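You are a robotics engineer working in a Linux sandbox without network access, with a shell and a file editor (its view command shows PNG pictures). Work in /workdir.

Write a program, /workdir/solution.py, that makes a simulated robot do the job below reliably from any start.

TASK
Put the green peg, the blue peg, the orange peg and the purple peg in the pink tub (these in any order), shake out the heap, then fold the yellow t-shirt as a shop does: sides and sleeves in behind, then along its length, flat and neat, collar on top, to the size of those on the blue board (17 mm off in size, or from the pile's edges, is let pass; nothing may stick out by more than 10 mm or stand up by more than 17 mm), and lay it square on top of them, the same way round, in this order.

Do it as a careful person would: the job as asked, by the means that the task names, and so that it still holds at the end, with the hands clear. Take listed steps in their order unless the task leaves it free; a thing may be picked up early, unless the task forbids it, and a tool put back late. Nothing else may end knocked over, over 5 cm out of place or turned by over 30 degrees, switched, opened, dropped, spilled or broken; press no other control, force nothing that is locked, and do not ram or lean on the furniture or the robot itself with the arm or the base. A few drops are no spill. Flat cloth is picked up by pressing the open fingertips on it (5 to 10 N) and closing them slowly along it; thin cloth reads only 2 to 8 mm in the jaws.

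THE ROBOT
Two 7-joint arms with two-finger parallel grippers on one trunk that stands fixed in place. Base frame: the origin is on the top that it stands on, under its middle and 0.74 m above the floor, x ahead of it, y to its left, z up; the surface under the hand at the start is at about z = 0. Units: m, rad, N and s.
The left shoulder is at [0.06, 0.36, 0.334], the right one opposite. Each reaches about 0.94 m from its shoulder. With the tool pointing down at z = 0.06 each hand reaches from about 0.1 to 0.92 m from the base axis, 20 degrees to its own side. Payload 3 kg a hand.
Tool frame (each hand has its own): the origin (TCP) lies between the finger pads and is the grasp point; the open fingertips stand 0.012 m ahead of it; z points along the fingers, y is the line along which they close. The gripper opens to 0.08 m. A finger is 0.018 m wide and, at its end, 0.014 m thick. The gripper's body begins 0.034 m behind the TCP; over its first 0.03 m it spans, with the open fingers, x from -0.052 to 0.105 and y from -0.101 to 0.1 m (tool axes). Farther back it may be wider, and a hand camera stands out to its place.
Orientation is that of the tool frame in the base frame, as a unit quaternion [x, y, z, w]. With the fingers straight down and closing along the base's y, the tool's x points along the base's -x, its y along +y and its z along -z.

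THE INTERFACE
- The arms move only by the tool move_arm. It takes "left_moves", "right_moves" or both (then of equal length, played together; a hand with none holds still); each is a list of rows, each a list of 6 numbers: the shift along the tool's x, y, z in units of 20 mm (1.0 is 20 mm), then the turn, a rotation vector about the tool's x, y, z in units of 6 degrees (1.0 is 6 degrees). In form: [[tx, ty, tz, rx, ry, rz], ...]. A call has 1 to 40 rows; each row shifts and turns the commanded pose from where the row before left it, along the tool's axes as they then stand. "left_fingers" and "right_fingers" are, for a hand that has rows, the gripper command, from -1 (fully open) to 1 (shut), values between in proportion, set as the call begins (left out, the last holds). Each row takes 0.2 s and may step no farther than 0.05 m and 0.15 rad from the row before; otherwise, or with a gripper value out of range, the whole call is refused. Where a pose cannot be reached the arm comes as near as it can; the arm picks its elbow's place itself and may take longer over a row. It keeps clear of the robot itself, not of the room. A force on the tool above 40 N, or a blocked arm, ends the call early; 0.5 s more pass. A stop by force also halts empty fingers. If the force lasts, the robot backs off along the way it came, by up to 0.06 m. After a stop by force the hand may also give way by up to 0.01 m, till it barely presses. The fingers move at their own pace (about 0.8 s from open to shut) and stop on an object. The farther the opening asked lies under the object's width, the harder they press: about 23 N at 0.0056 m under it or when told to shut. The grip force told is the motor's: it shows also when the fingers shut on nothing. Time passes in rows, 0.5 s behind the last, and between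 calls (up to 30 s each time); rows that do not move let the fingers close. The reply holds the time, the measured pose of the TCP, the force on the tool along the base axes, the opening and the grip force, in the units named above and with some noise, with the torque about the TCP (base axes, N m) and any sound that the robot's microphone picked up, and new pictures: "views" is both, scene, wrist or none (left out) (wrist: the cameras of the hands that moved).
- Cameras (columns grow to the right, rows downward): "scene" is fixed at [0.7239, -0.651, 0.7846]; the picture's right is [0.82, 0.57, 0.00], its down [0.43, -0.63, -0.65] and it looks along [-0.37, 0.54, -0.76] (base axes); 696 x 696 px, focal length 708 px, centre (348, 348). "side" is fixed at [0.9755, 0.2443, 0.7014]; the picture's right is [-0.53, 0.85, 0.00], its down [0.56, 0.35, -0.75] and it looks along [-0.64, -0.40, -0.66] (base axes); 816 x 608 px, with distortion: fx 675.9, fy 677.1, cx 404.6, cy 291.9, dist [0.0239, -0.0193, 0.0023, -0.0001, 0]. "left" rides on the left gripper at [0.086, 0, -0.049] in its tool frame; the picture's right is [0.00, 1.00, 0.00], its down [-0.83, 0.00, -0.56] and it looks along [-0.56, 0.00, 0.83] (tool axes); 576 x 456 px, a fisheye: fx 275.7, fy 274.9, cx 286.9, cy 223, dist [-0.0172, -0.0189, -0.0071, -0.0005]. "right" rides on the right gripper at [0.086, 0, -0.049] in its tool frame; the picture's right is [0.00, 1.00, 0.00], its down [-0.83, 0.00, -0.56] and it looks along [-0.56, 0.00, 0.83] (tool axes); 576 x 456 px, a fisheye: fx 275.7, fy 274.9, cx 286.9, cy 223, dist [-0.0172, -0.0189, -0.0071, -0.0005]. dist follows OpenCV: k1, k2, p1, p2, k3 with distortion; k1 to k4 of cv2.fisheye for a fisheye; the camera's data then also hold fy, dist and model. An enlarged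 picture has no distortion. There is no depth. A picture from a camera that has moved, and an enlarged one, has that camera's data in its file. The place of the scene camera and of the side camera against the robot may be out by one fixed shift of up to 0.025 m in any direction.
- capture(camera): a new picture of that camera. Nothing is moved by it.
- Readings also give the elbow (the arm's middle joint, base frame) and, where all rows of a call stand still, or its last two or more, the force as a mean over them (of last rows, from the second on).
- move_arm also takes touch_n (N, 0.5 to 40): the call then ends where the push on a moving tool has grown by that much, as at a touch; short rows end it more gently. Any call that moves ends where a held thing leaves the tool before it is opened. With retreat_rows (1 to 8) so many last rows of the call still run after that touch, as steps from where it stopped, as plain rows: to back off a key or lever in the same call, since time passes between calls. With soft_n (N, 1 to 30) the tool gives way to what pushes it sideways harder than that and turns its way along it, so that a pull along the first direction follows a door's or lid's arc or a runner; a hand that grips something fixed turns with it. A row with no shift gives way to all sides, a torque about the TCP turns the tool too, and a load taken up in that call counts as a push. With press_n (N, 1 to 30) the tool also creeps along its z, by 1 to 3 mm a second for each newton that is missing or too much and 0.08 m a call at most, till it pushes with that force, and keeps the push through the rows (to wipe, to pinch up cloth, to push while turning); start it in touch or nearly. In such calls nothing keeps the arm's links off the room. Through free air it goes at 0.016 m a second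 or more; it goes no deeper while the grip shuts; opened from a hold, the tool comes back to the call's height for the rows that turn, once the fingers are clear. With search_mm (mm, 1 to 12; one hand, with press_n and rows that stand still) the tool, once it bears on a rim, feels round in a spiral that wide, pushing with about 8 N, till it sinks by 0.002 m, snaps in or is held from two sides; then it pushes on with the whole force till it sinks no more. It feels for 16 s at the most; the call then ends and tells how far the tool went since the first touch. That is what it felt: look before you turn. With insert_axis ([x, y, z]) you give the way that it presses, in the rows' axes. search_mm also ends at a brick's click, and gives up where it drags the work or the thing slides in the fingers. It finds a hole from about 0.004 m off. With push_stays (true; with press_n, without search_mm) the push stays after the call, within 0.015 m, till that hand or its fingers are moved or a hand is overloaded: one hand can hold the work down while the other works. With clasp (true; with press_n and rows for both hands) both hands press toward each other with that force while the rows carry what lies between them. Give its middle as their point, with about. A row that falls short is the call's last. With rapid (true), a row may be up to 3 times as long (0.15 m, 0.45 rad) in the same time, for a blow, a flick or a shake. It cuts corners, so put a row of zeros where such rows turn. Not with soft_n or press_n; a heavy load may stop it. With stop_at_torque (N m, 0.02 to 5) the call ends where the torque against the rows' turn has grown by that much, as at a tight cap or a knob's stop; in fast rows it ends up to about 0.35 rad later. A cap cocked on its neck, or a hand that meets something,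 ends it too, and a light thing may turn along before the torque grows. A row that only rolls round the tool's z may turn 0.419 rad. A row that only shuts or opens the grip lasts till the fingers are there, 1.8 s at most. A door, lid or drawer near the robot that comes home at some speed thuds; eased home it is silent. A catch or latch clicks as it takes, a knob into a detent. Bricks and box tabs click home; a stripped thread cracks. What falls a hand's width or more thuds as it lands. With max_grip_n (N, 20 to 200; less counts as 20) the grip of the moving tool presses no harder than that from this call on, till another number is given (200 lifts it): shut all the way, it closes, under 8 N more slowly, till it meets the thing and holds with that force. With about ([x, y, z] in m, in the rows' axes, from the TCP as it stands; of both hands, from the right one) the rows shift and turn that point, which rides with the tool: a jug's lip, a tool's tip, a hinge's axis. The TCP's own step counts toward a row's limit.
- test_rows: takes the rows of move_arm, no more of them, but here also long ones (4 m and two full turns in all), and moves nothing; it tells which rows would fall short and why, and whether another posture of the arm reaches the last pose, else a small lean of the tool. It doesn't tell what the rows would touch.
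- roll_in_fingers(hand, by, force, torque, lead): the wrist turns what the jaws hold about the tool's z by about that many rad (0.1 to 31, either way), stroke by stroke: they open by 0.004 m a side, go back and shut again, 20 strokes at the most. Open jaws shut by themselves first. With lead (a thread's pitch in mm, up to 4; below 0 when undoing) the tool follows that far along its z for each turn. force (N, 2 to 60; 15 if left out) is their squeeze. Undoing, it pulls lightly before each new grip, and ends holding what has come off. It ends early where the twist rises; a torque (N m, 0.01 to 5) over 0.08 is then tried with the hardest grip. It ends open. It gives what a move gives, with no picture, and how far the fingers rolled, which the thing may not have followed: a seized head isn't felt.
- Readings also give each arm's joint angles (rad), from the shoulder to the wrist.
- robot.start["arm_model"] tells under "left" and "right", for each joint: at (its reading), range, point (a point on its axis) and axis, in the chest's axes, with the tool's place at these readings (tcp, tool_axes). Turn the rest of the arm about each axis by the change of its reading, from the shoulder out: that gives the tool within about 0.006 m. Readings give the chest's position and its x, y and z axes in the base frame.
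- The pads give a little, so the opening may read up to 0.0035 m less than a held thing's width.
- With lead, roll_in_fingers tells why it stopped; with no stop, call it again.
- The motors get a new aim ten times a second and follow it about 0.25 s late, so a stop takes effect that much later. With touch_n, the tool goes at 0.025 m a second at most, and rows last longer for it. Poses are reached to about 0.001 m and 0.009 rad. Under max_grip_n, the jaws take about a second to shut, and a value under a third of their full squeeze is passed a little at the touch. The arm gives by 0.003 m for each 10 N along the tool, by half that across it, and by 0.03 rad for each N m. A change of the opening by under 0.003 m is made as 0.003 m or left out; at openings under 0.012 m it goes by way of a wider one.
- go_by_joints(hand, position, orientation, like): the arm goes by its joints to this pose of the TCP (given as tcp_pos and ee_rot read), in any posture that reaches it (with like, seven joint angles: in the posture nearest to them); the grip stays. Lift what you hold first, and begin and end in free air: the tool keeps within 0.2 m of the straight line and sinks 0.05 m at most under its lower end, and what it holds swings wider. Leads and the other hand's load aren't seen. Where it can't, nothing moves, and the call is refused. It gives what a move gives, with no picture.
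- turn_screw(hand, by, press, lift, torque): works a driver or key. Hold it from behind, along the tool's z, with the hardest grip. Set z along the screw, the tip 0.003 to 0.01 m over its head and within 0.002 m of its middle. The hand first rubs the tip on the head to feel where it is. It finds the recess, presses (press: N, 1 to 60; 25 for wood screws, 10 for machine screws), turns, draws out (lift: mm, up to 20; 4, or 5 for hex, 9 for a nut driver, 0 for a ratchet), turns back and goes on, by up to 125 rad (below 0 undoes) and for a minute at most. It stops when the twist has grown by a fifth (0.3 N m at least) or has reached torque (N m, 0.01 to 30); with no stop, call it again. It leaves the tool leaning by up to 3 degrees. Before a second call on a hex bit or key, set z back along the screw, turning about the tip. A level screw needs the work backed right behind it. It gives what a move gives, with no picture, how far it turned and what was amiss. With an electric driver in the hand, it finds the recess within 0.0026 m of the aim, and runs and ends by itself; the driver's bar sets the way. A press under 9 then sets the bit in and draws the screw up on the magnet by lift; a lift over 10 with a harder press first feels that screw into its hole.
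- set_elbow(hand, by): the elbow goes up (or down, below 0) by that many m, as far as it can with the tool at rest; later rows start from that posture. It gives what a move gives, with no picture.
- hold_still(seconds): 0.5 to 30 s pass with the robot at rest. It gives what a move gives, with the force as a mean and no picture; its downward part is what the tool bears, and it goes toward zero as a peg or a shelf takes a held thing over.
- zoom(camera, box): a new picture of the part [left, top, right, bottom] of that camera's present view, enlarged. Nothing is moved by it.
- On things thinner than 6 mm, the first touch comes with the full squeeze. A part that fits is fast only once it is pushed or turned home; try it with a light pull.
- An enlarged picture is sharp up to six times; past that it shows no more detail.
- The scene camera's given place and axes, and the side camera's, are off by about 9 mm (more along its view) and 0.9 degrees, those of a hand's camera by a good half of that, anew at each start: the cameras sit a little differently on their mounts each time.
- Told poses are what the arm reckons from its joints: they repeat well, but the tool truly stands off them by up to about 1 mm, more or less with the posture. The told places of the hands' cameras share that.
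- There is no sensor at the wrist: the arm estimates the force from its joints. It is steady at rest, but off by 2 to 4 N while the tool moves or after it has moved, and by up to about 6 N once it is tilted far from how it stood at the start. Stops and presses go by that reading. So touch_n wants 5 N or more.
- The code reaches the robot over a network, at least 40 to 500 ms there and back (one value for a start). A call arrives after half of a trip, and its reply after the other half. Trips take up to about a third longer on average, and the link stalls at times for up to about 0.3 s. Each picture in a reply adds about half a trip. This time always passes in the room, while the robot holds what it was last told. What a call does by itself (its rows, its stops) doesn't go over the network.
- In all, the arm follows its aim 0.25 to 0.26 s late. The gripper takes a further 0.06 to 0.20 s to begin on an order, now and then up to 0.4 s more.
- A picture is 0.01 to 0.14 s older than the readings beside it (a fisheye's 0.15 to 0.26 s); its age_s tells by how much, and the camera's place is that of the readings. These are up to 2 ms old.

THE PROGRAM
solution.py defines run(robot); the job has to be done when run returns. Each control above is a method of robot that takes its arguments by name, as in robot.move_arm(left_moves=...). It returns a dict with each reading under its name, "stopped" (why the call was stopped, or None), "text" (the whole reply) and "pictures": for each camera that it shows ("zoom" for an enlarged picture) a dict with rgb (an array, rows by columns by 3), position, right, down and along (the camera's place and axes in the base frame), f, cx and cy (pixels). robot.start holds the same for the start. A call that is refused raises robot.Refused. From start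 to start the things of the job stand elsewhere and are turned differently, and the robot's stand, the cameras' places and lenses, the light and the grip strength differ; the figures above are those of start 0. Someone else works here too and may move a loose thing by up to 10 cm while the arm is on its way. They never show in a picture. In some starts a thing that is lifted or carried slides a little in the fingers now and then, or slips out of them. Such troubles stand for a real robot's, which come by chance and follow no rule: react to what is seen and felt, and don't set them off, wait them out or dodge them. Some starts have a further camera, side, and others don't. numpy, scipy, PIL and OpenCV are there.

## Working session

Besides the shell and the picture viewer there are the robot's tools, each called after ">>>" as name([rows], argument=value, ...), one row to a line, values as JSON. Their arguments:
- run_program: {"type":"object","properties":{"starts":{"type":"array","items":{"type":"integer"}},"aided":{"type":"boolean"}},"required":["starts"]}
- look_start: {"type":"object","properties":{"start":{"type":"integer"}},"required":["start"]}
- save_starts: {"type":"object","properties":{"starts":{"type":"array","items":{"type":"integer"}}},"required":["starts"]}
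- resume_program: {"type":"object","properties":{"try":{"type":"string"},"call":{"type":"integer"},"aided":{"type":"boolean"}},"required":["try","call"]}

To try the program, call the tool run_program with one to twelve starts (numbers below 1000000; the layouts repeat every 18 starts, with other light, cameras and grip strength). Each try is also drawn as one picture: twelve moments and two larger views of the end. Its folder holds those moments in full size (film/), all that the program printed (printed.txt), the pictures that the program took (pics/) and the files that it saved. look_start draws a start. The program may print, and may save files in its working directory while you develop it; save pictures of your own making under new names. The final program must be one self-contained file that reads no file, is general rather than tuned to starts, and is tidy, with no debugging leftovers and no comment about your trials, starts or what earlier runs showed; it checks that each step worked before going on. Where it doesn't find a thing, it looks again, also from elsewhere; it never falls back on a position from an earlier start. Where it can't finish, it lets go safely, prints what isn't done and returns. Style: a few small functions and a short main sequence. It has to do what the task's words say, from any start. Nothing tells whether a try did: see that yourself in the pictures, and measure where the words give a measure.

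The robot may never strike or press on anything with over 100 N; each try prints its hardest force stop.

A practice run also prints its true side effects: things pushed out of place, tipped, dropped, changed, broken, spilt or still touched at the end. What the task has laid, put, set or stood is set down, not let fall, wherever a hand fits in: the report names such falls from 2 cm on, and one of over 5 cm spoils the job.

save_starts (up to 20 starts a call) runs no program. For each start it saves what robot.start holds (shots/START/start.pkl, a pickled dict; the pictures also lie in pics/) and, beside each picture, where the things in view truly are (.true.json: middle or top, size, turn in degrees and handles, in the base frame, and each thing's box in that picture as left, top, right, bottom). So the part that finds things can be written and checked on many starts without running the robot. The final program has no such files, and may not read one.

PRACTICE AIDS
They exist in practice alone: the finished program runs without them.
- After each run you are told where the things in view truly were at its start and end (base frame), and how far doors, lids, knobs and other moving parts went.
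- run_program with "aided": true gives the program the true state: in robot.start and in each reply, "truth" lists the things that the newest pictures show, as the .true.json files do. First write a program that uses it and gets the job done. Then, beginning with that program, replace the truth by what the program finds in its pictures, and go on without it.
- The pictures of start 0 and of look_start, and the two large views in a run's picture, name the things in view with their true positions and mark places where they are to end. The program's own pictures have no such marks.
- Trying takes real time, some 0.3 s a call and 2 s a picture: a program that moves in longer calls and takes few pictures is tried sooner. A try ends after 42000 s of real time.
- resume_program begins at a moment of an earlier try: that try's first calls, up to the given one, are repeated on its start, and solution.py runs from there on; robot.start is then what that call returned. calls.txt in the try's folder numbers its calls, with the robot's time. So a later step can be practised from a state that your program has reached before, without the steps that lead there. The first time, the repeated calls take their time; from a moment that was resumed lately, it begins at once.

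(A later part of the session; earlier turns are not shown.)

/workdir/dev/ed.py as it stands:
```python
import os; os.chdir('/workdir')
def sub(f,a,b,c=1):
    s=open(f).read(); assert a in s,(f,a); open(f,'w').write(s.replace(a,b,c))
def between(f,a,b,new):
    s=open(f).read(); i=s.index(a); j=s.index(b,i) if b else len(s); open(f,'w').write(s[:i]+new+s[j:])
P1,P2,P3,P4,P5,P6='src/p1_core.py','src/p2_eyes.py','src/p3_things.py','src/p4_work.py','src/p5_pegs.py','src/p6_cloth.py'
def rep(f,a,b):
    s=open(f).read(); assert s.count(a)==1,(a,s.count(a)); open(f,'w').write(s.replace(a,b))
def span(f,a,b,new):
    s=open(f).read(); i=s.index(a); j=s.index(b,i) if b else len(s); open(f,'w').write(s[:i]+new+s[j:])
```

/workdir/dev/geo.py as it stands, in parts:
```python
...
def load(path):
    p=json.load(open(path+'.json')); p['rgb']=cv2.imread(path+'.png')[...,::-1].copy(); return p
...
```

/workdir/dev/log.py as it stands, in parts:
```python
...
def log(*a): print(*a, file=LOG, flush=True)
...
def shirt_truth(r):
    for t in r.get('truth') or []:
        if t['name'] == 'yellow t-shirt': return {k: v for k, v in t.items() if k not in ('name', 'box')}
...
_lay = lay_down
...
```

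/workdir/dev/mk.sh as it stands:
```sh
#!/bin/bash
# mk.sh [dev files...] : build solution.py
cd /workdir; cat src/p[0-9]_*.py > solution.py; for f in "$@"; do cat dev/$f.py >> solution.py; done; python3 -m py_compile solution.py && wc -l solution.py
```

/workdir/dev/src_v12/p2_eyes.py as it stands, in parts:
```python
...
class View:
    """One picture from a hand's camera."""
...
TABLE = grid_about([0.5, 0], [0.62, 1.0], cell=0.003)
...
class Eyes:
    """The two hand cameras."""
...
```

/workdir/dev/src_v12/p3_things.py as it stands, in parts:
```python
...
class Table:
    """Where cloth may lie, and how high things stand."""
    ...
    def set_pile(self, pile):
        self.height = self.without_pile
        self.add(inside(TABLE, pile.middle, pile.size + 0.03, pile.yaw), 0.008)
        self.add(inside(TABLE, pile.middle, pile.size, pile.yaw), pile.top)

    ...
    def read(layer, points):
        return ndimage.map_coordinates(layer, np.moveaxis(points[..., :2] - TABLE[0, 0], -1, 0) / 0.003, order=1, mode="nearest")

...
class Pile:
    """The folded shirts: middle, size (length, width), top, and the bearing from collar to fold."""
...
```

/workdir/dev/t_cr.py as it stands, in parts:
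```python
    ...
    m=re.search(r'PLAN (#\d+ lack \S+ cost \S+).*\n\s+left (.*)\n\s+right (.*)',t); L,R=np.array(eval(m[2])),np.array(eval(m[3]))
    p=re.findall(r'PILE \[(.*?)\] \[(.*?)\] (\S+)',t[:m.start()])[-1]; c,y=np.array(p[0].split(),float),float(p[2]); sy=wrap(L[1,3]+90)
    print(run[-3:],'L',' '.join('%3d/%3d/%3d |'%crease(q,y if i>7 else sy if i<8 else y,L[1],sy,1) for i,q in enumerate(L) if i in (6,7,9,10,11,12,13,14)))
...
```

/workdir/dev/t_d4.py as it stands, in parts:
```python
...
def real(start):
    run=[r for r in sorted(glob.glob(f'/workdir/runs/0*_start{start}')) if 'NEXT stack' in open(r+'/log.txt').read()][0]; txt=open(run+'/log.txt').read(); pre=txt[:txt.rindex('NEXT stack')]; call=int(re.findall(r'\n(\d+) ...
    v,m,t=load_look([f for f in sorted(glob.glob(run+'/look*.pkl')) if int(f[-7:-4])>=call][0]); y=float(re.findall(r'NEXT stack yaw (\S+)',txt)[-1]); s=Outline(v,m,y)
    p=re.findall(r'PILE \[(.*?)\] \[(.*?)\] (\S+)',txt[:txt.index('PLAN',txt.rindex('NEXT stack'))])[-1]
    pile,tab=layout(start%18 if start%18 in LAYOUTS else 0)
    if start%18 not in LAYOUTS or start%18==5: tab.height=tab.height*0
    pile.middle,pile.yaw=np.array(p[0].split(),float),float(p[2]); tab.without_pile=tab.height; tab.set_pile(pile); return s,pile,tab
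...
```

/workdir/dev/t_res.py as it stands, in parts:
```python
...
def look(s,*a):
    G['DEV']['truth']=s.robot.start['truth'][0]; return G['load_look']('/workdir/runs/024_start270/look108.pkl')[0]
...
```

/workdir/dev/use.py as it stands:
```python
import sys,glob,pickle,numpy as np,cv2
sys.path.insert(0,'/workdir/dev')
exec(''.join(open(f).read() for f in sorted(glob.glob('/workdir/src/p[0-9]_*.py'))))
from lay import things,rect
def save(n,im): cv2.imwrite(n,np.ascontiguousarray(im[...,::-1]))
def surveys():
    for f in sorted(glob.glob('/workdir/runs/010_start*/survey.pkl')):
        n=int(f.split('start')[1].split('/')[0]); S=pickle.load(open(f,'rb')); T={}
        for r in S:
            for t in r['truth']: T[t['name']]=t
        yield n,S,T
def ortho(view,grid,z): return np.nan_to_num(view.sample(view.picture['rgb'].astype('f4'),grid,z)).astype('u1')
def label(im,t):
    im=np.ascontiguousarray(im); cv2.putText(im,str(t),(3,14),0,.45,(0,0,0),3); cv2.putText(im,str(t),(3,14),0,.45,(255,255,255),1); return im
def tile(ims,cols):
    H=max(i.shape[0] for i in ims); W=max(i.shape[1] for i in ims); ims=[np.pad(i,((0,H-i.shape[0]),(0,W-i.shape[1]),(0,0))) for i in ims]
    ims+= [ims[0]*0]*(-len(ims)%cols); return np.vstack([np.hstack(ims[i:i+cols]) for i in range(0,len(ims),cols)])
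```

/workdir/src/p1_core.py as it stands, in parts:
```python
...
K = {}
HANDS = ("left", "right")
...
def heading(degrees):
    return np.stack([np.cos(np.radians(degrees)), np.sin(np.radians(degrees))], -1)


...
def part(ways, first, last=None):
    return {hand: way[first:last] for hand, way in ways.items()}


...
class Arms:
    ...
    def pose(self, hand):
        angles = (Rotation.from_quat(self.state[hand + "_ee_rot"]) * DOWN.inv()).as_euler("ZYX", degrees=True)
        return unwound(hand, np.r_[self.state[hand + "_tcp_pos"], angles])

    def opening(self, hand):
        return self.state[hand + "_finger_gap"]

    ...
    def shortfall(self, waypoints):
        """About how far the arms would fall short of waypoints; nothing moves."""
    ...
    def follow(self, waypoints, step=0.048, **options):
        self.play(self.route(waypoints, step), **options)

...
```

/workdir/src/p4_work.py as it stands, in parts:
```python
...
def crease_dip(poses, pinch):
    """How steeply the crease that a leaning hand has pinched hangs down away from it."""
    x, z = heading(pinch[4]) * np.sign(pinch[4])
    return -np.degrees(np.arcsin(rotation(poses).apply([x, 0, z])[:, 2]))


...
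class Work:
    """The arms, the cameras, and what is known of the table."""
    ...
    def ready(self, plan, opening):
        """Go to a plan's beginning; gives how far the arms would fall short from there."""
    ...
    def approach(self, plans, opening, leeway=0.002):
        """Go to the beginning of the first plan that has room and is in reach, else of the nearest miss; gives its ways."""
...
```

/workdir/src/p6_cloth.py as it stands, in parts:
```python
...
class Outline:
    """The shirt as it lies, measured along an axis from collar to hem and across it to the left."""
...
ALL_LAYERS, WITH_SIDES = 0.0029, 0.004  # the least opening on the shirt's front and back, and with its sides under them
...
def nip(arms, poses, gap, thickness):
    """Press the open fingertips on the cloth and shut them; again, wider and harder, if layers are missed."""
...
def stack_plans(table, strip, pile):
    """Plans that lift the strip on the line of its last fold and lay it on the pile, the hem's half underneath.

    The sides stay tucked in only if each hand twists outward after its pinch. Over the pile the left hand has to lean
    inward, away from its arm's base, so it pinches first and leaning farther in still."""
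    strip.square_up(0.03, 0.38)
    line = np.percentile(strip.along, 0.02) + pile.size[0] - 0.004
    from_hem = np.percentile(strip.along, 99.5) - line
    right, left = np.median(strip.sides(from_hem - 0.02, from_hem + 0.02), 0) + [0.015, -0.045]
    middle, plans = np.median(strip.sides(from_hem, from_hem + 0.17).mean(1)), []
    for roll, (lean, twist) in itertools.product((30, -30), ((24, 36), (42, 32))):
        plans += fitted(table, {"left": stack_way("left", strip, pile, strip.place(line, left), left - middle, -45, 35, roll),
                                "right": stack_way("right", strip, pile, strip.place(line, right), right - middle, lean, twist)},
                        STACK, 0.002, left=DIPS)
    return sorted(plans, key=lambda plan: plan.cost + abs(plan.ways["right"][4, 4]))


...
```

View /workdir/dev/v/a.jpg

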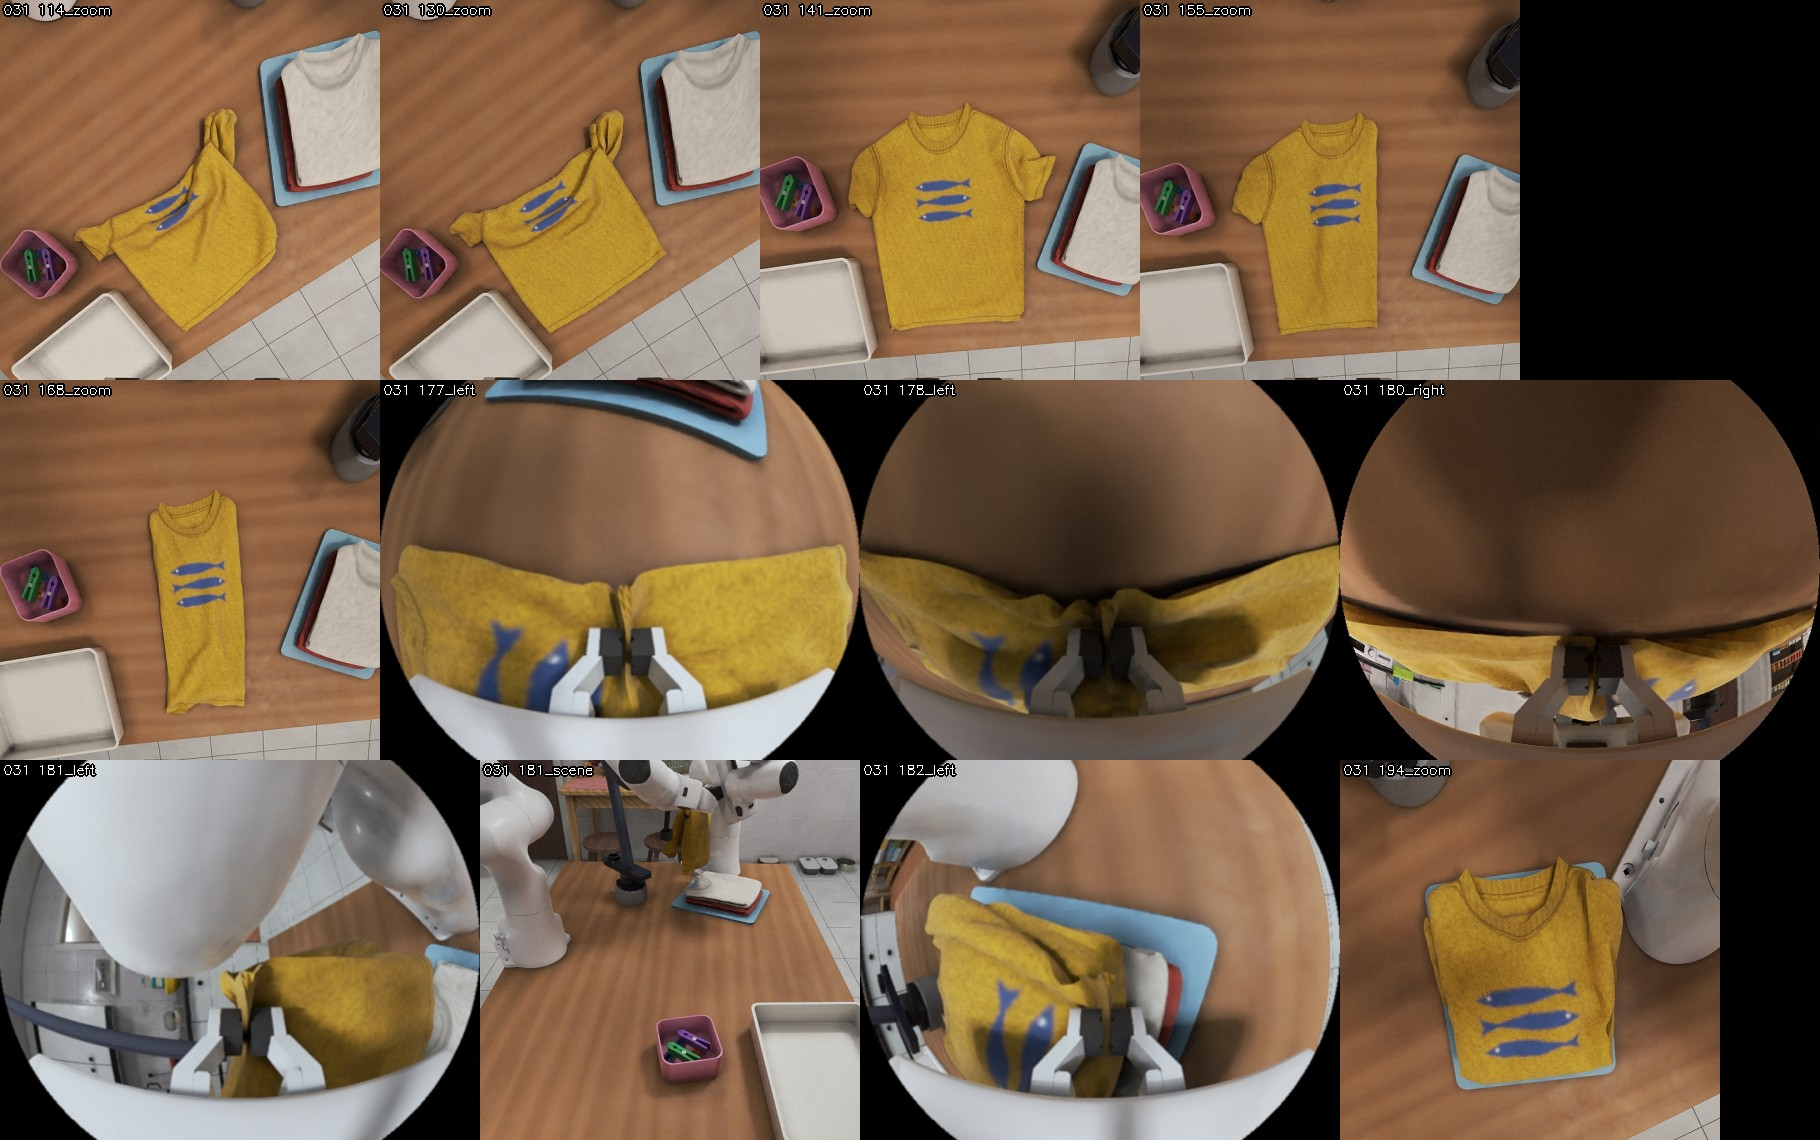

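```bash
cd /workdir/dev; cat r0.py; echo -----; cat r3.py; echo ----; cat t_res.py; echo; cat looks.py; cat geo2.py; sed -n 90,100p ../runs/031_start314/calls.txt | cut -c1-200; python3 - <<'E'
import pickle,glob
s=pickle.load(open(sorted(glob.glob('/workdir/shots/*/start.pkl'))[0],'rb'))
for j in s['arm_model']['left']['joints'] if 'joints' in s['arm_model']['left'] else [s['arm_model']['left']]: print(j)
E
```

```text
# resume helpers
def load_look(f):
    pic, hand, q, err, tc, middle, truth = pickle.load(open(f, 'rb')); e = Eyes(); e.error = err; e.table_colour = tc
    return View(e, hand, pic, Rotation.from_quat(q)), middle, truth
def restore(robot, run, i_shirt, i_pile):
    m, y, s, room, height = pickle.load(open('/workdir/dev/geo.pkl', 'rb'))[int(run.split('start')[1]) % 18]
    p = Pile.__new__(Pile); p.middle, p.yaw, p.size = m, y, np.array([0.229, 0.189]); t = Table.__new__(Table); t.room, t.height = room, height
    work = Work(robot); v, mid, _ = load_look(f'/workdir/runs/{run}/look{i_shirt:03d}.pkl'); work.eyes = v.eyes; work.arms.table = t
    work.pile = Pile([load_look(f'/workdir/runs/{run}/look{i_pile:03d}.pkl')[0]], p)
    s = Outline(v, mid, 45); s.square_up(0.03, 0.2)
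    DEV['pile'] = eval(re.findall(r'TRUE (\(.*\))', open(f'/workdir/runs/{run}/log.txt').read())[-1]); log('NEXT stack'); Pile([load_look(f'/workdir/runs/{run}/look{i_pile:03d}.pkl')[0]], p)
    return work, s
def report(work, name):
    t = shirt_truth(work.arms.state); L, R = (work.arms.pose(h) for h in HANDS)
    if not t: return print(name, 'not seen')
    v = unit((L - R)[:2]); c = (L + R)[:2] / 2; f = lambda p: int(1000 * (np.array(p[:2]) - c) @ v); n = f(t['neck']); o = [f(p) for p in t['own_corners']]
    print(name, 'leans', L[4].round(), R[4].round(), 'neck', n, 'cuffs-neck', o[2] - n, o[3] - n, 'hem', o[0], o[1], 'ext', min(map(f, t['corners'])), max(map(f, t['corners'])), 'z', [p[2] for p in t['own_corners']], t['neck'][2])
def final(work):
    pile = work.pile; c, y = DEV['pile']; y -= 90; ax = heading(np.array([y, y + 90])); c = np.array(c[:2])
    s = Outline(work.look(pile.middle, 0.2, 0.42), pile.middle, y, pile.top + 0.016); u, v = s.along - c @ ax[0], s.across - c @ ax[1]
    print('FINAL top', DEV['truth']['top_z'], 'u %d %d' % (1000 * u.min(), 1000 * u.max()), 'v', ' '.join('%d/%d' % (1000 * v[abs(u - a) < .004].max(), 1000 * v[abs(u - a) < .004].min()) for a in (-.075, -.04, 0, .04, .08)),
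          'neck', (1000 * ax @ (np.array(DEV['truth']['neck'][:2]) - c)).round())
def stereo(work):
    pile = work.pile; ax = heading(np.array([pile.yaw, pile.yaw + 90])); arms = work.arms
    for k, du in enumerate((-0.07, 0.07)):
        yaw = pile.yaw - 60; pose = camera_at('right', np.r_[pile.middle + du * ax[0] - 0.02 * ax[1], 0.33], yaw)
        if k == 0: work.go({'right': pose}, views='wrist')
        else: arms.follow({'right': [pose, pose]}, views='wrist')
        view = work.eyes.view(arms.state, 'right'); rim = view.pixels(np.c_[pile.middle + 0.17 * heading(np.arange(0, 360, 15)), np.full(24, 0.05)]); rim = rim[rim[:, 0] > -99].clip(0, view.grey.shape[::-1])
        box = [*np.floor(rim.min(0)).astype(int).tolist(), *np.ceil(rim.max(0)).astype(int).tolist()]
        v = View(work.eyes, 'right', work.robot.zoom(camera='right', box=box)["pictures"]["zoom"], view.tool)
        pickle.dump((v.picture, v.hand, v.tool.as_quat(), work.eyes.error, work.eyes.table_colour, pile.middle, DEV.get('truth')), open(f"st{DEV['n']:03d}.pkl", 'wb'))
def grab(work, strip):
    arms, gap = work.arms, K["len_gap"]
    ways = work.approach(stack_plans(work.table, strip, work.pile), gap); DEV['shots'] = False
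    nip(arms, {"left": ways["left"][1].copy()}, gap, 0.004)
    arms.follow(part(ways, 2, 4))
    nip(arms, {"right": ways["right"][4].copy()}, gap, 0.004); DEV['shots'] = True
    print('grips', arms.opening('left'), arms.opening('right'))
    return ways
-----
def pats(work, spots, depth, opening=0.07, turn=0):
    pile = work.pile; ax = heading(np.array([pile.yaw, pile.yaw + 90])); z = pile.top + 0.012 + depth
    way = [pose_at(pile.middle + np.array([u, v]) @ ax, h, pile.yaw + turn) for u, v in spots for h in (0.112, z, z, 0.112)]
    plans = fitted(work.table, {'right': way}, {i + j: (0.3, 0.1, 2) for i in range(1, len(way), 4) for j in (0, 1)})
    ways = work.approach(plans, opening)
    work.arms.follow({h: [*w[1:], raised(w[-1], 0.16)] for h, w in ways.items()}, step=0.03)
def MAIN(robot):
    work, strip = restore(robot, '024_start270', 92, 94); arms = work.arms
    ways = grab(work, strip)
    DEV['snap'] = 1; arms.follow(part(ways, 5, 10), step=0.04); report(work, 'over')
    _lay(arms, part(ways, 10), 0.02)
    final(work); stereo(work)
    pats(work, [(0.095, -0.025), (0.095, 0.025), (0.065, 0.025), (0.065, -0.025), (0.02, 0), (-0.025, 0)], 0.006)
    stereo(work); final(work)
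----
# offline smoke test of a resume build
import sys,os,pickle,numpy as np
from scipy.spatial.transform import Rotation
os.makedirs('/tmp/x_start270',exist_ok=True); os.chdir('/tmp/x_start270'); G={'__file__':'solution.py'}
exec(open('/workdir/solution.py').read(),G)
class Robot:
    class Refused(Exception): pass
    def __init__(s):
        s.start=s.r=dict(pickle.load(open('/workdir/shots/0/start.pkl','rb'))); s.r['truth']=[dict(name='yellow t-shirt',**pickle.load(open('/workdir/runs/024_start270/look108.pkl','rb'))[-1])]
    def move_arm(s,**k):
        r=s.r=dict(s.r); r['text']=''; r['stopped']=None
        for h in ('left','right'):
            p,R=np.array(r[h+'_tcp_pos']),Rotation.from_quat(r[h+'_ee_rot'])
            for row in k.get(h+'_moves',[]):
                t,w=np.array(row[:3])*0.02,np.radians(np.array(row[3:])*6); assert np.linalg.norm(t)<=.05*(3 if k.get('rapid') else 1) and np.linalg.norm(w)<=.15*(3 if k.get('rapid') else 1)
                p=p+R.apply(t); R=R*Rotation.from_rotvec(w)
            r[h+'_tcp_pos']=p; r[h+'_ee_rot']=R.as_quat(); r[h+'_elbow']=[0,0,1]
            if h+'_fingers' in k: r[h+'_finger_gap']=max(0.005,0.04*(1-k[h+'_fingers'])); r[h+'_grip_force']=30*(k[h+'_fingers']==1)
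        return r
    def test_rows(s,**k): return {'text':''}
def look(s,*a):
    G['DEV']['truth']=s.robot.start['truth'][0]; return G['load_look']('/workdir/runs/024_start270/look108.pkl')[0]
G['Work'].look=look; G['stereo']=lambda w:None
G['run'](Robot())

from use import *
def load_look(f):
    pic,hand,q,err,tc,middle,truth=pickle.load(open(f,'rb')); e=Eyes(); e.error=err; e.table_colour=tc
    return View(e,hand,pic,Rotation.from_quat(q)),middle,truth
def looks(run): return [load_look(f) for f in sorted(glob.glob(f'/workdir/runs/{run}/look*.pkl'))]
from use import *
def layout(n):
    m,y,s,room,height=pickle.load(open('/workdir/dev/geo.pkl','rb'))[n]; p=Pile.__new__(Pile); p.middle,p.yaw,p.size=m,y,np.array([0.229,0.189]); t=Table.__new__(Table); t.room,t.height=room,height; return p,t
LAYOUTS=sorted(pickle.load(open('/workdir/dev/geo.pkl','rb')))
90 256.8 s move_arm
91 261.9 s move_arm
92 262.1 s zoom
93 264.5 s go_by_joints
94 270.2 s move_arm
95 270.4 s zoom
96 274.2 s go_by_joints
97 283.1 s move_arm
98 283.2 s test_rows
99 285.0 s move_arm
100 288.0 s move_arm
{'at': [0.48799, 0.23928, 0.08762, 1.91218, -0.02496, 0.991, 0.58783], 'range': [[-2.86234, 2.86234], [-1.72788, 1.72788], [-2.86234, 2.86234], [0.10472, 3.03687], [-2.86234, 2.86234], [-0.57596, 3.12414], [-3.64774, 2.07694]], 'point': [[0.06, 0.36, 0.0], [0.06, 0.36, 0.0], [0.1262, 0.3249, 0.307], [0.1933, 0.2811, 0.2875], [0.4996, 0.0799, 0.1462], [0.4996, 0.0799, 0.1462], [0.5729, 0.0311, 0.0393]], 'axis': [[0.0, 0.0, -1.0], [0.4689, 0.8833, 0.0], [-0.2094, 0.1111, -0.9715], [0.5422, 0.84, -0.0207], [-0.6967, 0.4632, 0.5477], [0.5537, 0.8327, 0.0001], [-0.0002, 0.0001, 1.0]], 'slides': [False, False, False, False, False, False, False], 'tcp': [0.5729, 0.0311, -0.0607], 'tool_axes': [[-1.0, -0.001, -0.0002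], [-0.001, 1.0, -0.0001], [0.0002, -0.0001, -1.0]]}
```

```bash
cd /workdir; export PYTHONPATH=dev:$PYTHONPATH; python3 - <<'E'
from ed import *
rep(P6,"+ [0.015, -0.045]","+ [0.015, -K.get('inset', 0.045)]")
E
cat > dev/r4.py <<'E'

# resume helpers
def load_look(f):
    pic, hand, q, err, tc, middle, truth = pickle.load(open(f, 'rb')); e = Eyes(); e.error = err; e.table_colour = tc
    return View(e, hand, pic, Rotation.from_quat(q)), middle, truth
def restore(robot, run):
    import glob
    txt = open(f'/workdir/runs/{run}/log.txt').read(); pre = txt[:txt.rindex('NEXT stack')]; call = int(re.findall(r'\n(\d+) zoom', pre)[-1])
    v, m, _ = load_look([f for f in sorted(glob.glob(f'/workdir/runs/{run}/look*.pkl')) if int(f[-7:-4]) >= call][0])
    s = Outline(v, m, float(re.findall(r'NEXT stack yaw (\S+)', txt)[-1]))
    q = re.findall(r'PILE \[(.*?)\] \[(.*?)\] (\S+)', txt[:txt.index('PLAN', txt.rindex('NEXT stack'))])[-1]
    p = Pile.__new__(Pile); p.middle, p.size, p.yaw = np.array(q[0].split(), float), np.array(q[1].split(), float), float(q[2])
    t = Table.__new__(Table); t.height = t.without_pile = np.zeros(TABLE.shape[:2]); t.room = t.height + 0.1; t.set_pile(p)
    work = Work(robot); work.eyes, work.arms.table, work.pile = v.eyes, t, p
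    log('NEXT stack yaw %.1f' % s.yaw); log('   PILE', p.middle.round(4), p.size.round(4), p.yaw, 'TRUE')
    return work, s
def report(work, name):
    t = shirt_truth(work.arms.state); L, R = (work.arms.pose(h) for h in HANDS)
    if not t: return print(name, 'not seen')
    v = heading(work.pile.yaw + 90); c = work.pile.middle; f = lambda p: int(1000 * (np.array(p[:2]) - c) @ v); n = f(t['neck']); o = [f(p) for p in t['own_corners']]
    print(name, 'hands', f(L), f(R), 'neck', n, 'cuffs', o[2], o[3], 'hem', o[0], o[1], 'ext', min(map(f, t['corners'])), max(map(f, t['corners'])), 'z', [p[2] for p in t['own_corners']], t['neck'][2])
def final(work):
    pile = work.pile; c, y = pile.middle, pile.yaw; ax = heading(np.array([y, y + 90]))
    s = Outline(work.look(pile.middle, 0.2, 0.42), pile.middle, y, pile.top + 0.016); u, v = s.along - c @ ax[0], s.across - c @ ax[1]
    print('FINAL top', DEV['truth']['top_z'], 'u %d %d' % (1000 * u.min(), 1000 * u.max()), 'v', ' '.join('%d/%d' % (1000 * v[abs(u - a) < .004].max(), 1000 * v[abs(u - a) < .004].min()) for a in (-.075, -.04, 0, .04, .08)),
          'neck', (1000 * ax @ (np.array(DEV['truth']['neck'][:2]) - c)).round())
def dips(ways): return crease_dip(ways['left'][[7, 9, 10, 11, 12, 13, 14]], ways['left'][1]).round().tolist()
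def grab(work, ways, gap=0.055):
    arms = work.arms; DEV['shots'] = False
    nip(arms, {"left": ways["left"][1].copy()}, gap, WITH_SIDES)
    arms.follow(part(ways, 2, 4))
    nip(arms, {"right": ways["right"][4].copy()}, gap, WITH_SIDES)
    print('grips', arms.opening('left'), arms.opening('right'))
E
cat > dev/r5.py <<'E'
def MAIN(robot):
    global FOLDED
    work, strip = restore(robot, '031_start314'); arms = work.arms; K['inset'] = 0.053; K['w'] = 0.5; best = None
    for FOLDED in (0.228, 0.22, 0.212, 0.2, 0.19):
        p = stack_plans(work.table, strip, work.pile)[0]
        s = work.ready(p, 0.055) if best is None else arms.shortfall(p.ways)
        print(FOLDED, 'lack %.3f short %.3f' % (p.lack, s), dips(p.ways))
        if best is None or s < 0.002: best = p, FOLDED
    p, FOLDED = best; ways = work.approach([p], 0.055, 0.01); grab(work, ways)
    for a, b in ((5, 8), (8, 10), (10, 11), (11, 12)):
        DEV['snap'] = 1; arms.follow(part(ways, a, b), step=0.025); report(work, 'at %d' % (b - 1))
    _lay(arms, part(ways, 12), 0.02)
    final(work)
E
bash dev/mk.sh log r4 r5; cd dev; sed -i 's/x_start270/x_start314/g' t_res.py; OMP_NUM_THREADS=1 python3 t_res.py
```

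```text
1453 solution.py
0.228 lack 0.001 short 0.000 [30.0, 26.0, 20.0, 16.0, 9.0, 15.0, 20.0]
0.22 lack 0.001 short 0.000 [30.0, 26.0, 21.0, 18.0, 12.0, 18.0, 18.0]
0.212 lack 0.001 short 0.000 [30.0, 26.0, 22.0, 19.0, 14.0, 18.0, 18.0]
0.2 lack 0.001 short 0.000 [30.0, 25.0, 23.0, 20.0, 17.0, 18.0, 18.0]
0.19 lack 0.001 short 0.000 [30.0, 25.0, 24.0, 21.0, 19.0, 18.0, 18.0]
grips 0.005 0.005
at 7 hands -244 -371 neck -8 cuffs 33 59 hem -41 94 ext -85 147 z [0.063, 0.061, 0.071, 0.07] 0.051
at 9 hands 56 -74 neck -8 cuffs 33 59 hem -41 94 ext -85 147 z [0.063, 0.061, 0.071, 0.07] 0.051
at 10 hands 56 -74 neck -8 cuffs 33 59 hem -41 94 ext -85 147 z [0.063, 0.061, 0.071, 0.07] 0.051
at 11 hands 53 -76 neck -8 cuffs 33 59 hem -41 94 ext -85 147 z [0.063, 0.061, 0.071, 0.07] 0.051
STOP 19 ValueError('zero-size array to reduction operation maximum which has no identity') ['final', '<genexpr>', '_amax']
calls 19 real 13
```

>>> resume_program(try="031_start314", call=96, aided=true)

```text
start 314: the program ran to its end; ended at 330 s after 21 calls; force stops 0; side effects: none; picture: runs/032_start314/film.png
truly, at the start (base frame, m): green peg middle [0.554, -0.034, 0.009], turned 163.0 degrees; tub top [0.528, -0.42, 0.004], turned 135.0 degrees; blue peg middle [0.456, 0.019, 0.009], turned 153.0 degrees; orange peg middle [0.405, 0.092, 0.009], turned -16.0 degrees; purple peg middle [0.406, -0.145, 0.009], turned 0.0 degrees; yellow t-shirt middle [0.463, -0.606, 0.032], its own corners (two of the hem, then the upper outer ends) [[0.517, -0.548, 0.001], [0.47, -0.604, 0.001], [0.359, -0.569, 0.001], [0.556, -0.624, 0.001]], the middle of its top edge [0.387, -0.648, 0.005], 21% lying open; pink tub middle [0.528, -0.42, 0.028], turned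 135.0 degrees
truly, at the end (base frame, m): green peg middle [0.527, -0.397, 0.013], turned -179.0 degrees; tub top [0.528, -0.42, 0.004], turned 135.0 degrees; blue peg middle [0.528, -0.434, 0.013], turned 180.0 degrees; orange peg middle [0.507, -0.42, 0.03], turned -93.0 degrees; purple peg middle [0.541, -0.419, 0.03], turned 90.0 degrees; yellow t-shirt middle [0.18, 0.162, 0.066], its own corners (two of the hem, then the upper outer ends) [[0.125, 0.069, 0.052], [0.079, 0.165, 0.064], [0.166, 0.133, 0.066], [0.135, 0.156, 0.064]], the middle of its top edge [0.078, 0.119, 0.051], 27% lying open; folded white t-shirt middle [0.171, 0.152, 0.039], turned 117.0 degrees; folded red t-shirt middle [0.175, 0.15, 0.018], turned 114.0 degrees; laundry board middle [0.174, 0.151, 0.004], turned 116.0 degrees
0.228 lack 0.001 short 0.000 [30.0, 26.0, 20.0, 16.0, 9.0, 15.0, 20.0]
0.22 lack 0.001 short 0.000 [30.0, 26.0, 21.0, 18.0, 12.0, 18.0, 18.0]
0.212 lack 0.001 short 0.000 [30.0, 26.0, 22.0, 19.0, 14.0, 18.0, 18.0]
0.2 lack 0.001 short 0.000 [30.0, 25.0, 23.0, 20.0, 17.0, 18.0, 18.0]
0.19 lack 0.001 short 0.045 [30.0, 25.0, 24.0, 21.0, 19.0, 18.0, 18.0]
grips 0.0058 0.005
at 7 hands -243 -369 neck -315 cuffs -316 -289 hem -333 -267 ext -397 -211 z [0.108, 0.093, 0.176, 0.185] 0.111
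at 9 hands 56 -72 neck -10 cuffs -22 12 hem -46 30 ext -90 91 z [0.108, 0.092, 0.176, 0.185] 0.115
at 10 hands 56 -73 neck -1 cuffs -17 17 hem -43 37 ext -87 82 z [0.065, 0.054, 0.136, 0.145] 0.073
at 11 hands 53 -77 neck 2 cuffs -15 19 hem -51 49 ext -95 94 z [0.055, 0.058, 0.085, 0.091] 0.041
FINAL top 0.092 u -106 118 v 102/-90 104/-92 100/-90 96/-80 86/-77 neck [-96.   9.]
calls 21 real 1030
```

```bash
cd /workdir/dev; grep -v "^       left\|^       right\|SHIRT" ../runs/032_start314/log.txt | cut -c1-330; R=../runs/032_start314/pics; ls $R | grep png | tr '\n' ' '
```

```text
NEXT stack yaw 40.5
   PILE [0.1681 0.1528] [0.228 0.188] 25.7 TRUE
1 move_arm ready/go/travel/play t=283.1 real=657  | l24 [0.3397, -0.0554, 0.0973] [-49, 38, 0] F[0.0, -1.3, 1.5] g0.0547 0.0 el[0.5, 0.7, 0.5, 1.8, -0.2, 1.4, 0.3] | r24 [0.4928, -0.2311, 0.1609] [131, -47, 0] F[-3.5, 1.0, -0.2] g0.0547 0.0 el[0.3, 0.3, -0.2, 2.2, 0.7, 1.3, -2.7]
2 test_rows ready/shortfall t=None real=658 
       ['every row is in reach']
3 test_rows shortfall t=None real=661 
       ['every row is in reach']
4 test_rows shortfall t=None real=665 
       ['every row is in reach']
5 test_rows shortfall t=None real=670 
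       ['every row is in reach']
6 test_rows shortfall t=None real=675 
       ["left hand would fall short: row 29, 30, 31, 32, 33, 34, 35, 36, 37, 38 (row 29: the arm would meet the robot's body; short by 0.007 m and 0.017 rad; another posture of the arm reaches the last pose)"]
7 move_arm ready/go/travel/play t=295.8 real=677  | l7 [0.3419, -0.0562, 0.1004] [-49, 34, 0] F[1.6, 0.5, -0.1] g0.0547 0.0 el[0.5, 0.6, 0.5, 1.9, -0.2, 1.3, 0.3] | r7 [0.493, -0.2326, 0.16] [131, -32, 0] F[-2.5, 1.3, -1.3] g0.0547 0.1 el[0.4, 0.2, -0.2, 2.3, 0.6, 1.1, -2.5]
8 test_rows plan_logged/approach/ready/shortfall t=None real=677 
       ['every row is in reach']
   PLAN #1 lack 0.001 cost 25 cpu 0.0
9 move_arm grab/nip/follow/play t=297.7 real=686  | l6 [0.3423, -0.0568, 0.0192] [-49, 41, 0] F[-2.4, 1.7, 12.1] g0.0547 0.0 el[0.5, 0.9, 0.5, 1.7, -0.3, 1.4, 0.3]
10 move_arm grab/nip/shut/play t=300.7 real=714  | l3 [0.3431, -0.0577, 0.0195] [-49, 41, 0] F[-0.3, 0.5, 12.9] g0.006 23.1 el[0.6, 0.9, 0.4, 1.7, -0.3, 1.4, 0.3]
11 move_arm grab/follow/play t=304.0 real=747  | l10 [0.3401, -0.0547, 0.021] [-49, -16, 0] F[-1.0, 1.8, 7.8] g0.0059 23.2 el[1.0, 0.5, -0.2, 2.4, -0.8, -0.1, 0.9] | r10 [0.4084, -0.1337, 0.099] [131, -28, 0] F[-3.6, -0.6, -0.8] g0.0547 0.1 el[0.5, 0.2, -0.1, 2.5, 0.8, 0.7, -2.5]
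12 move_arm grab/nip/follow/play t=305.8 real=761  | r6 [0.4087, -0.1325, 0.0177] [131, -24, 0] F[-3.9, 0.6, 5.9] g0.0548 0.1 el[0.5, 0.4, 0.0, 2.5, 0.9, 0.5, -2.6]
13 move_arm grab/nip/shut/play t=309.3 real=795  | r3 [0.4092, -0.1327, 0.0175] [131, -24, 0] F[-2.9, 1.8, 5.2] g0.005 21.2 el[0.5, 0.4, 0.0, 2.5, 0.9, 0.5, -2.6]
14 move_arm follow/play t=312.5 real=828  | l13 [0.3333, -0.0377, 0.3055] [-49, 10, -15] F[2.8, -4.3, -1.3] g0.0058 22.8 el[0.2, -0.1, 0.6, 2.2, 0.3, 1.2, -0.1] | r13 [0.4141, -0.1392, 0.3026] [131, -59, 0] F[-6.6, 1.5, -0.3] g0.0049 21.4 el[0.3, -0.0, -0.1, 2.3, 0.8, 1.6, -2.4]
15 move_arm follow/play t=316.3 real=905  | l16 [0.0695, 0.1681, 0.3058] [-68, 10, -30] F[0.9, -3.5, 1.2] g0.0056 22.3 el[0.6, -1.2, 0.3, 3.0, 0.7, 1.8, -0.5] | r16 [0.1109, 0.0443, 0.3052] [111, -60, 1] F[-3.3, 3.5, -2.6] g0.0048 21.0 el[0.8, -0.7, 0.6, 2.9, 1.9, 0.9, -2.0]
16 move_arm follow/play t=317.3 real=927  | l2 [0.0696, 0.1681, 0.2683] [-74, 13, -29] F[0.7, -2.1, 0.1] g0.0056 22.5 el[0.6, -1.1, 0.4, 3.0, 0.7, 1.7, -0.6] | r2 [0.1107, 0.0433, 0.2624] [113, -60, -1] F[-3.5, 2.0, -2.1] g0.0048 21.1 el[0.7, -0.6, 0.6, 2.9, 2.0, 0.8, -2.2]
17 move_arm follow/play t=318.7 real=955  | l3 [0.1117, 0.1848, 0.2172] [-76, 16, -29] F[0.4, -1.6, 1.0] g0.0056 22.2 el[0.4, -0.9, 0.5, 3.0, 0.7, 1.5, -0.8] | r3 [0.151, 0.0587, 0.2124] [111, -60, 1] F[-3.0, 2.3, -2.3] g0.0048 21.0 el[0.6, -0.3, 0.6, 2.8, 2.0, 0.8, -2.5]
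18 move_arm lay_down/follow/play t=321.2 real=1000  | l6 [0.2303, 0.2285, 0.0832] [-61, 19, -29] F[-0.7, -1.1, 0.9] g0.0056 22.3 el[-0.1, -0.1, 0.6, 2.9, 0.4, 0.8, -0.8] | r6 [0.2718, 0.1142, 0.0832] [110, -45, 23] F[-2.9, 1.4, -0.1] g0.0048 21.0 el[0.5, 0.5, 0.5, 2.3, 1.1, 0.8, -2.1]
19 move_arm lay_down/follow/play t=324.6 real=1023  | l10 [0.2682, 0.2439, 0.171] [-61, 19, -29] F[0.6, -1.2, 0.5] g0.0196 0.1 el[-0.2, -0.3, 0.6, 2.8, 0.4, 1.2, -0.9] | r10 [0.309, 0.1298, 0.1685] [110, -45, 23] F[-3.6, -0.5, -1.5] g0.0198 0.0 el[0.5, 0.3, 0.4, 2.2, 1.0, 0.9, -1.9]
20 move_arm look/go/travel/play t=329.6 real=1029  | l19 [0.299, 0.6609, 0.3204] [0, 0, 0] F[-1.0, 0.1, -0.8] g0.0196 0.0 el[-0.5, -0.5, -0.3, 2.6, -0.2, 1.1, -0.7] | r19 [0.229, 0.2201, 0.3425] [48, 22, 0] F[-2.3, 0.6, -0.7] g0.0198 0.1 el[1.0, 0.4, 0.3, 1.4, 0.0, 1.6, 0.5]
21 zoom final/look_saved/look t=None real=1030 
       ['1.66 times; it has an f, cx and cy of its own']
148_left.png 148_right.png 149_zoom.png 
```

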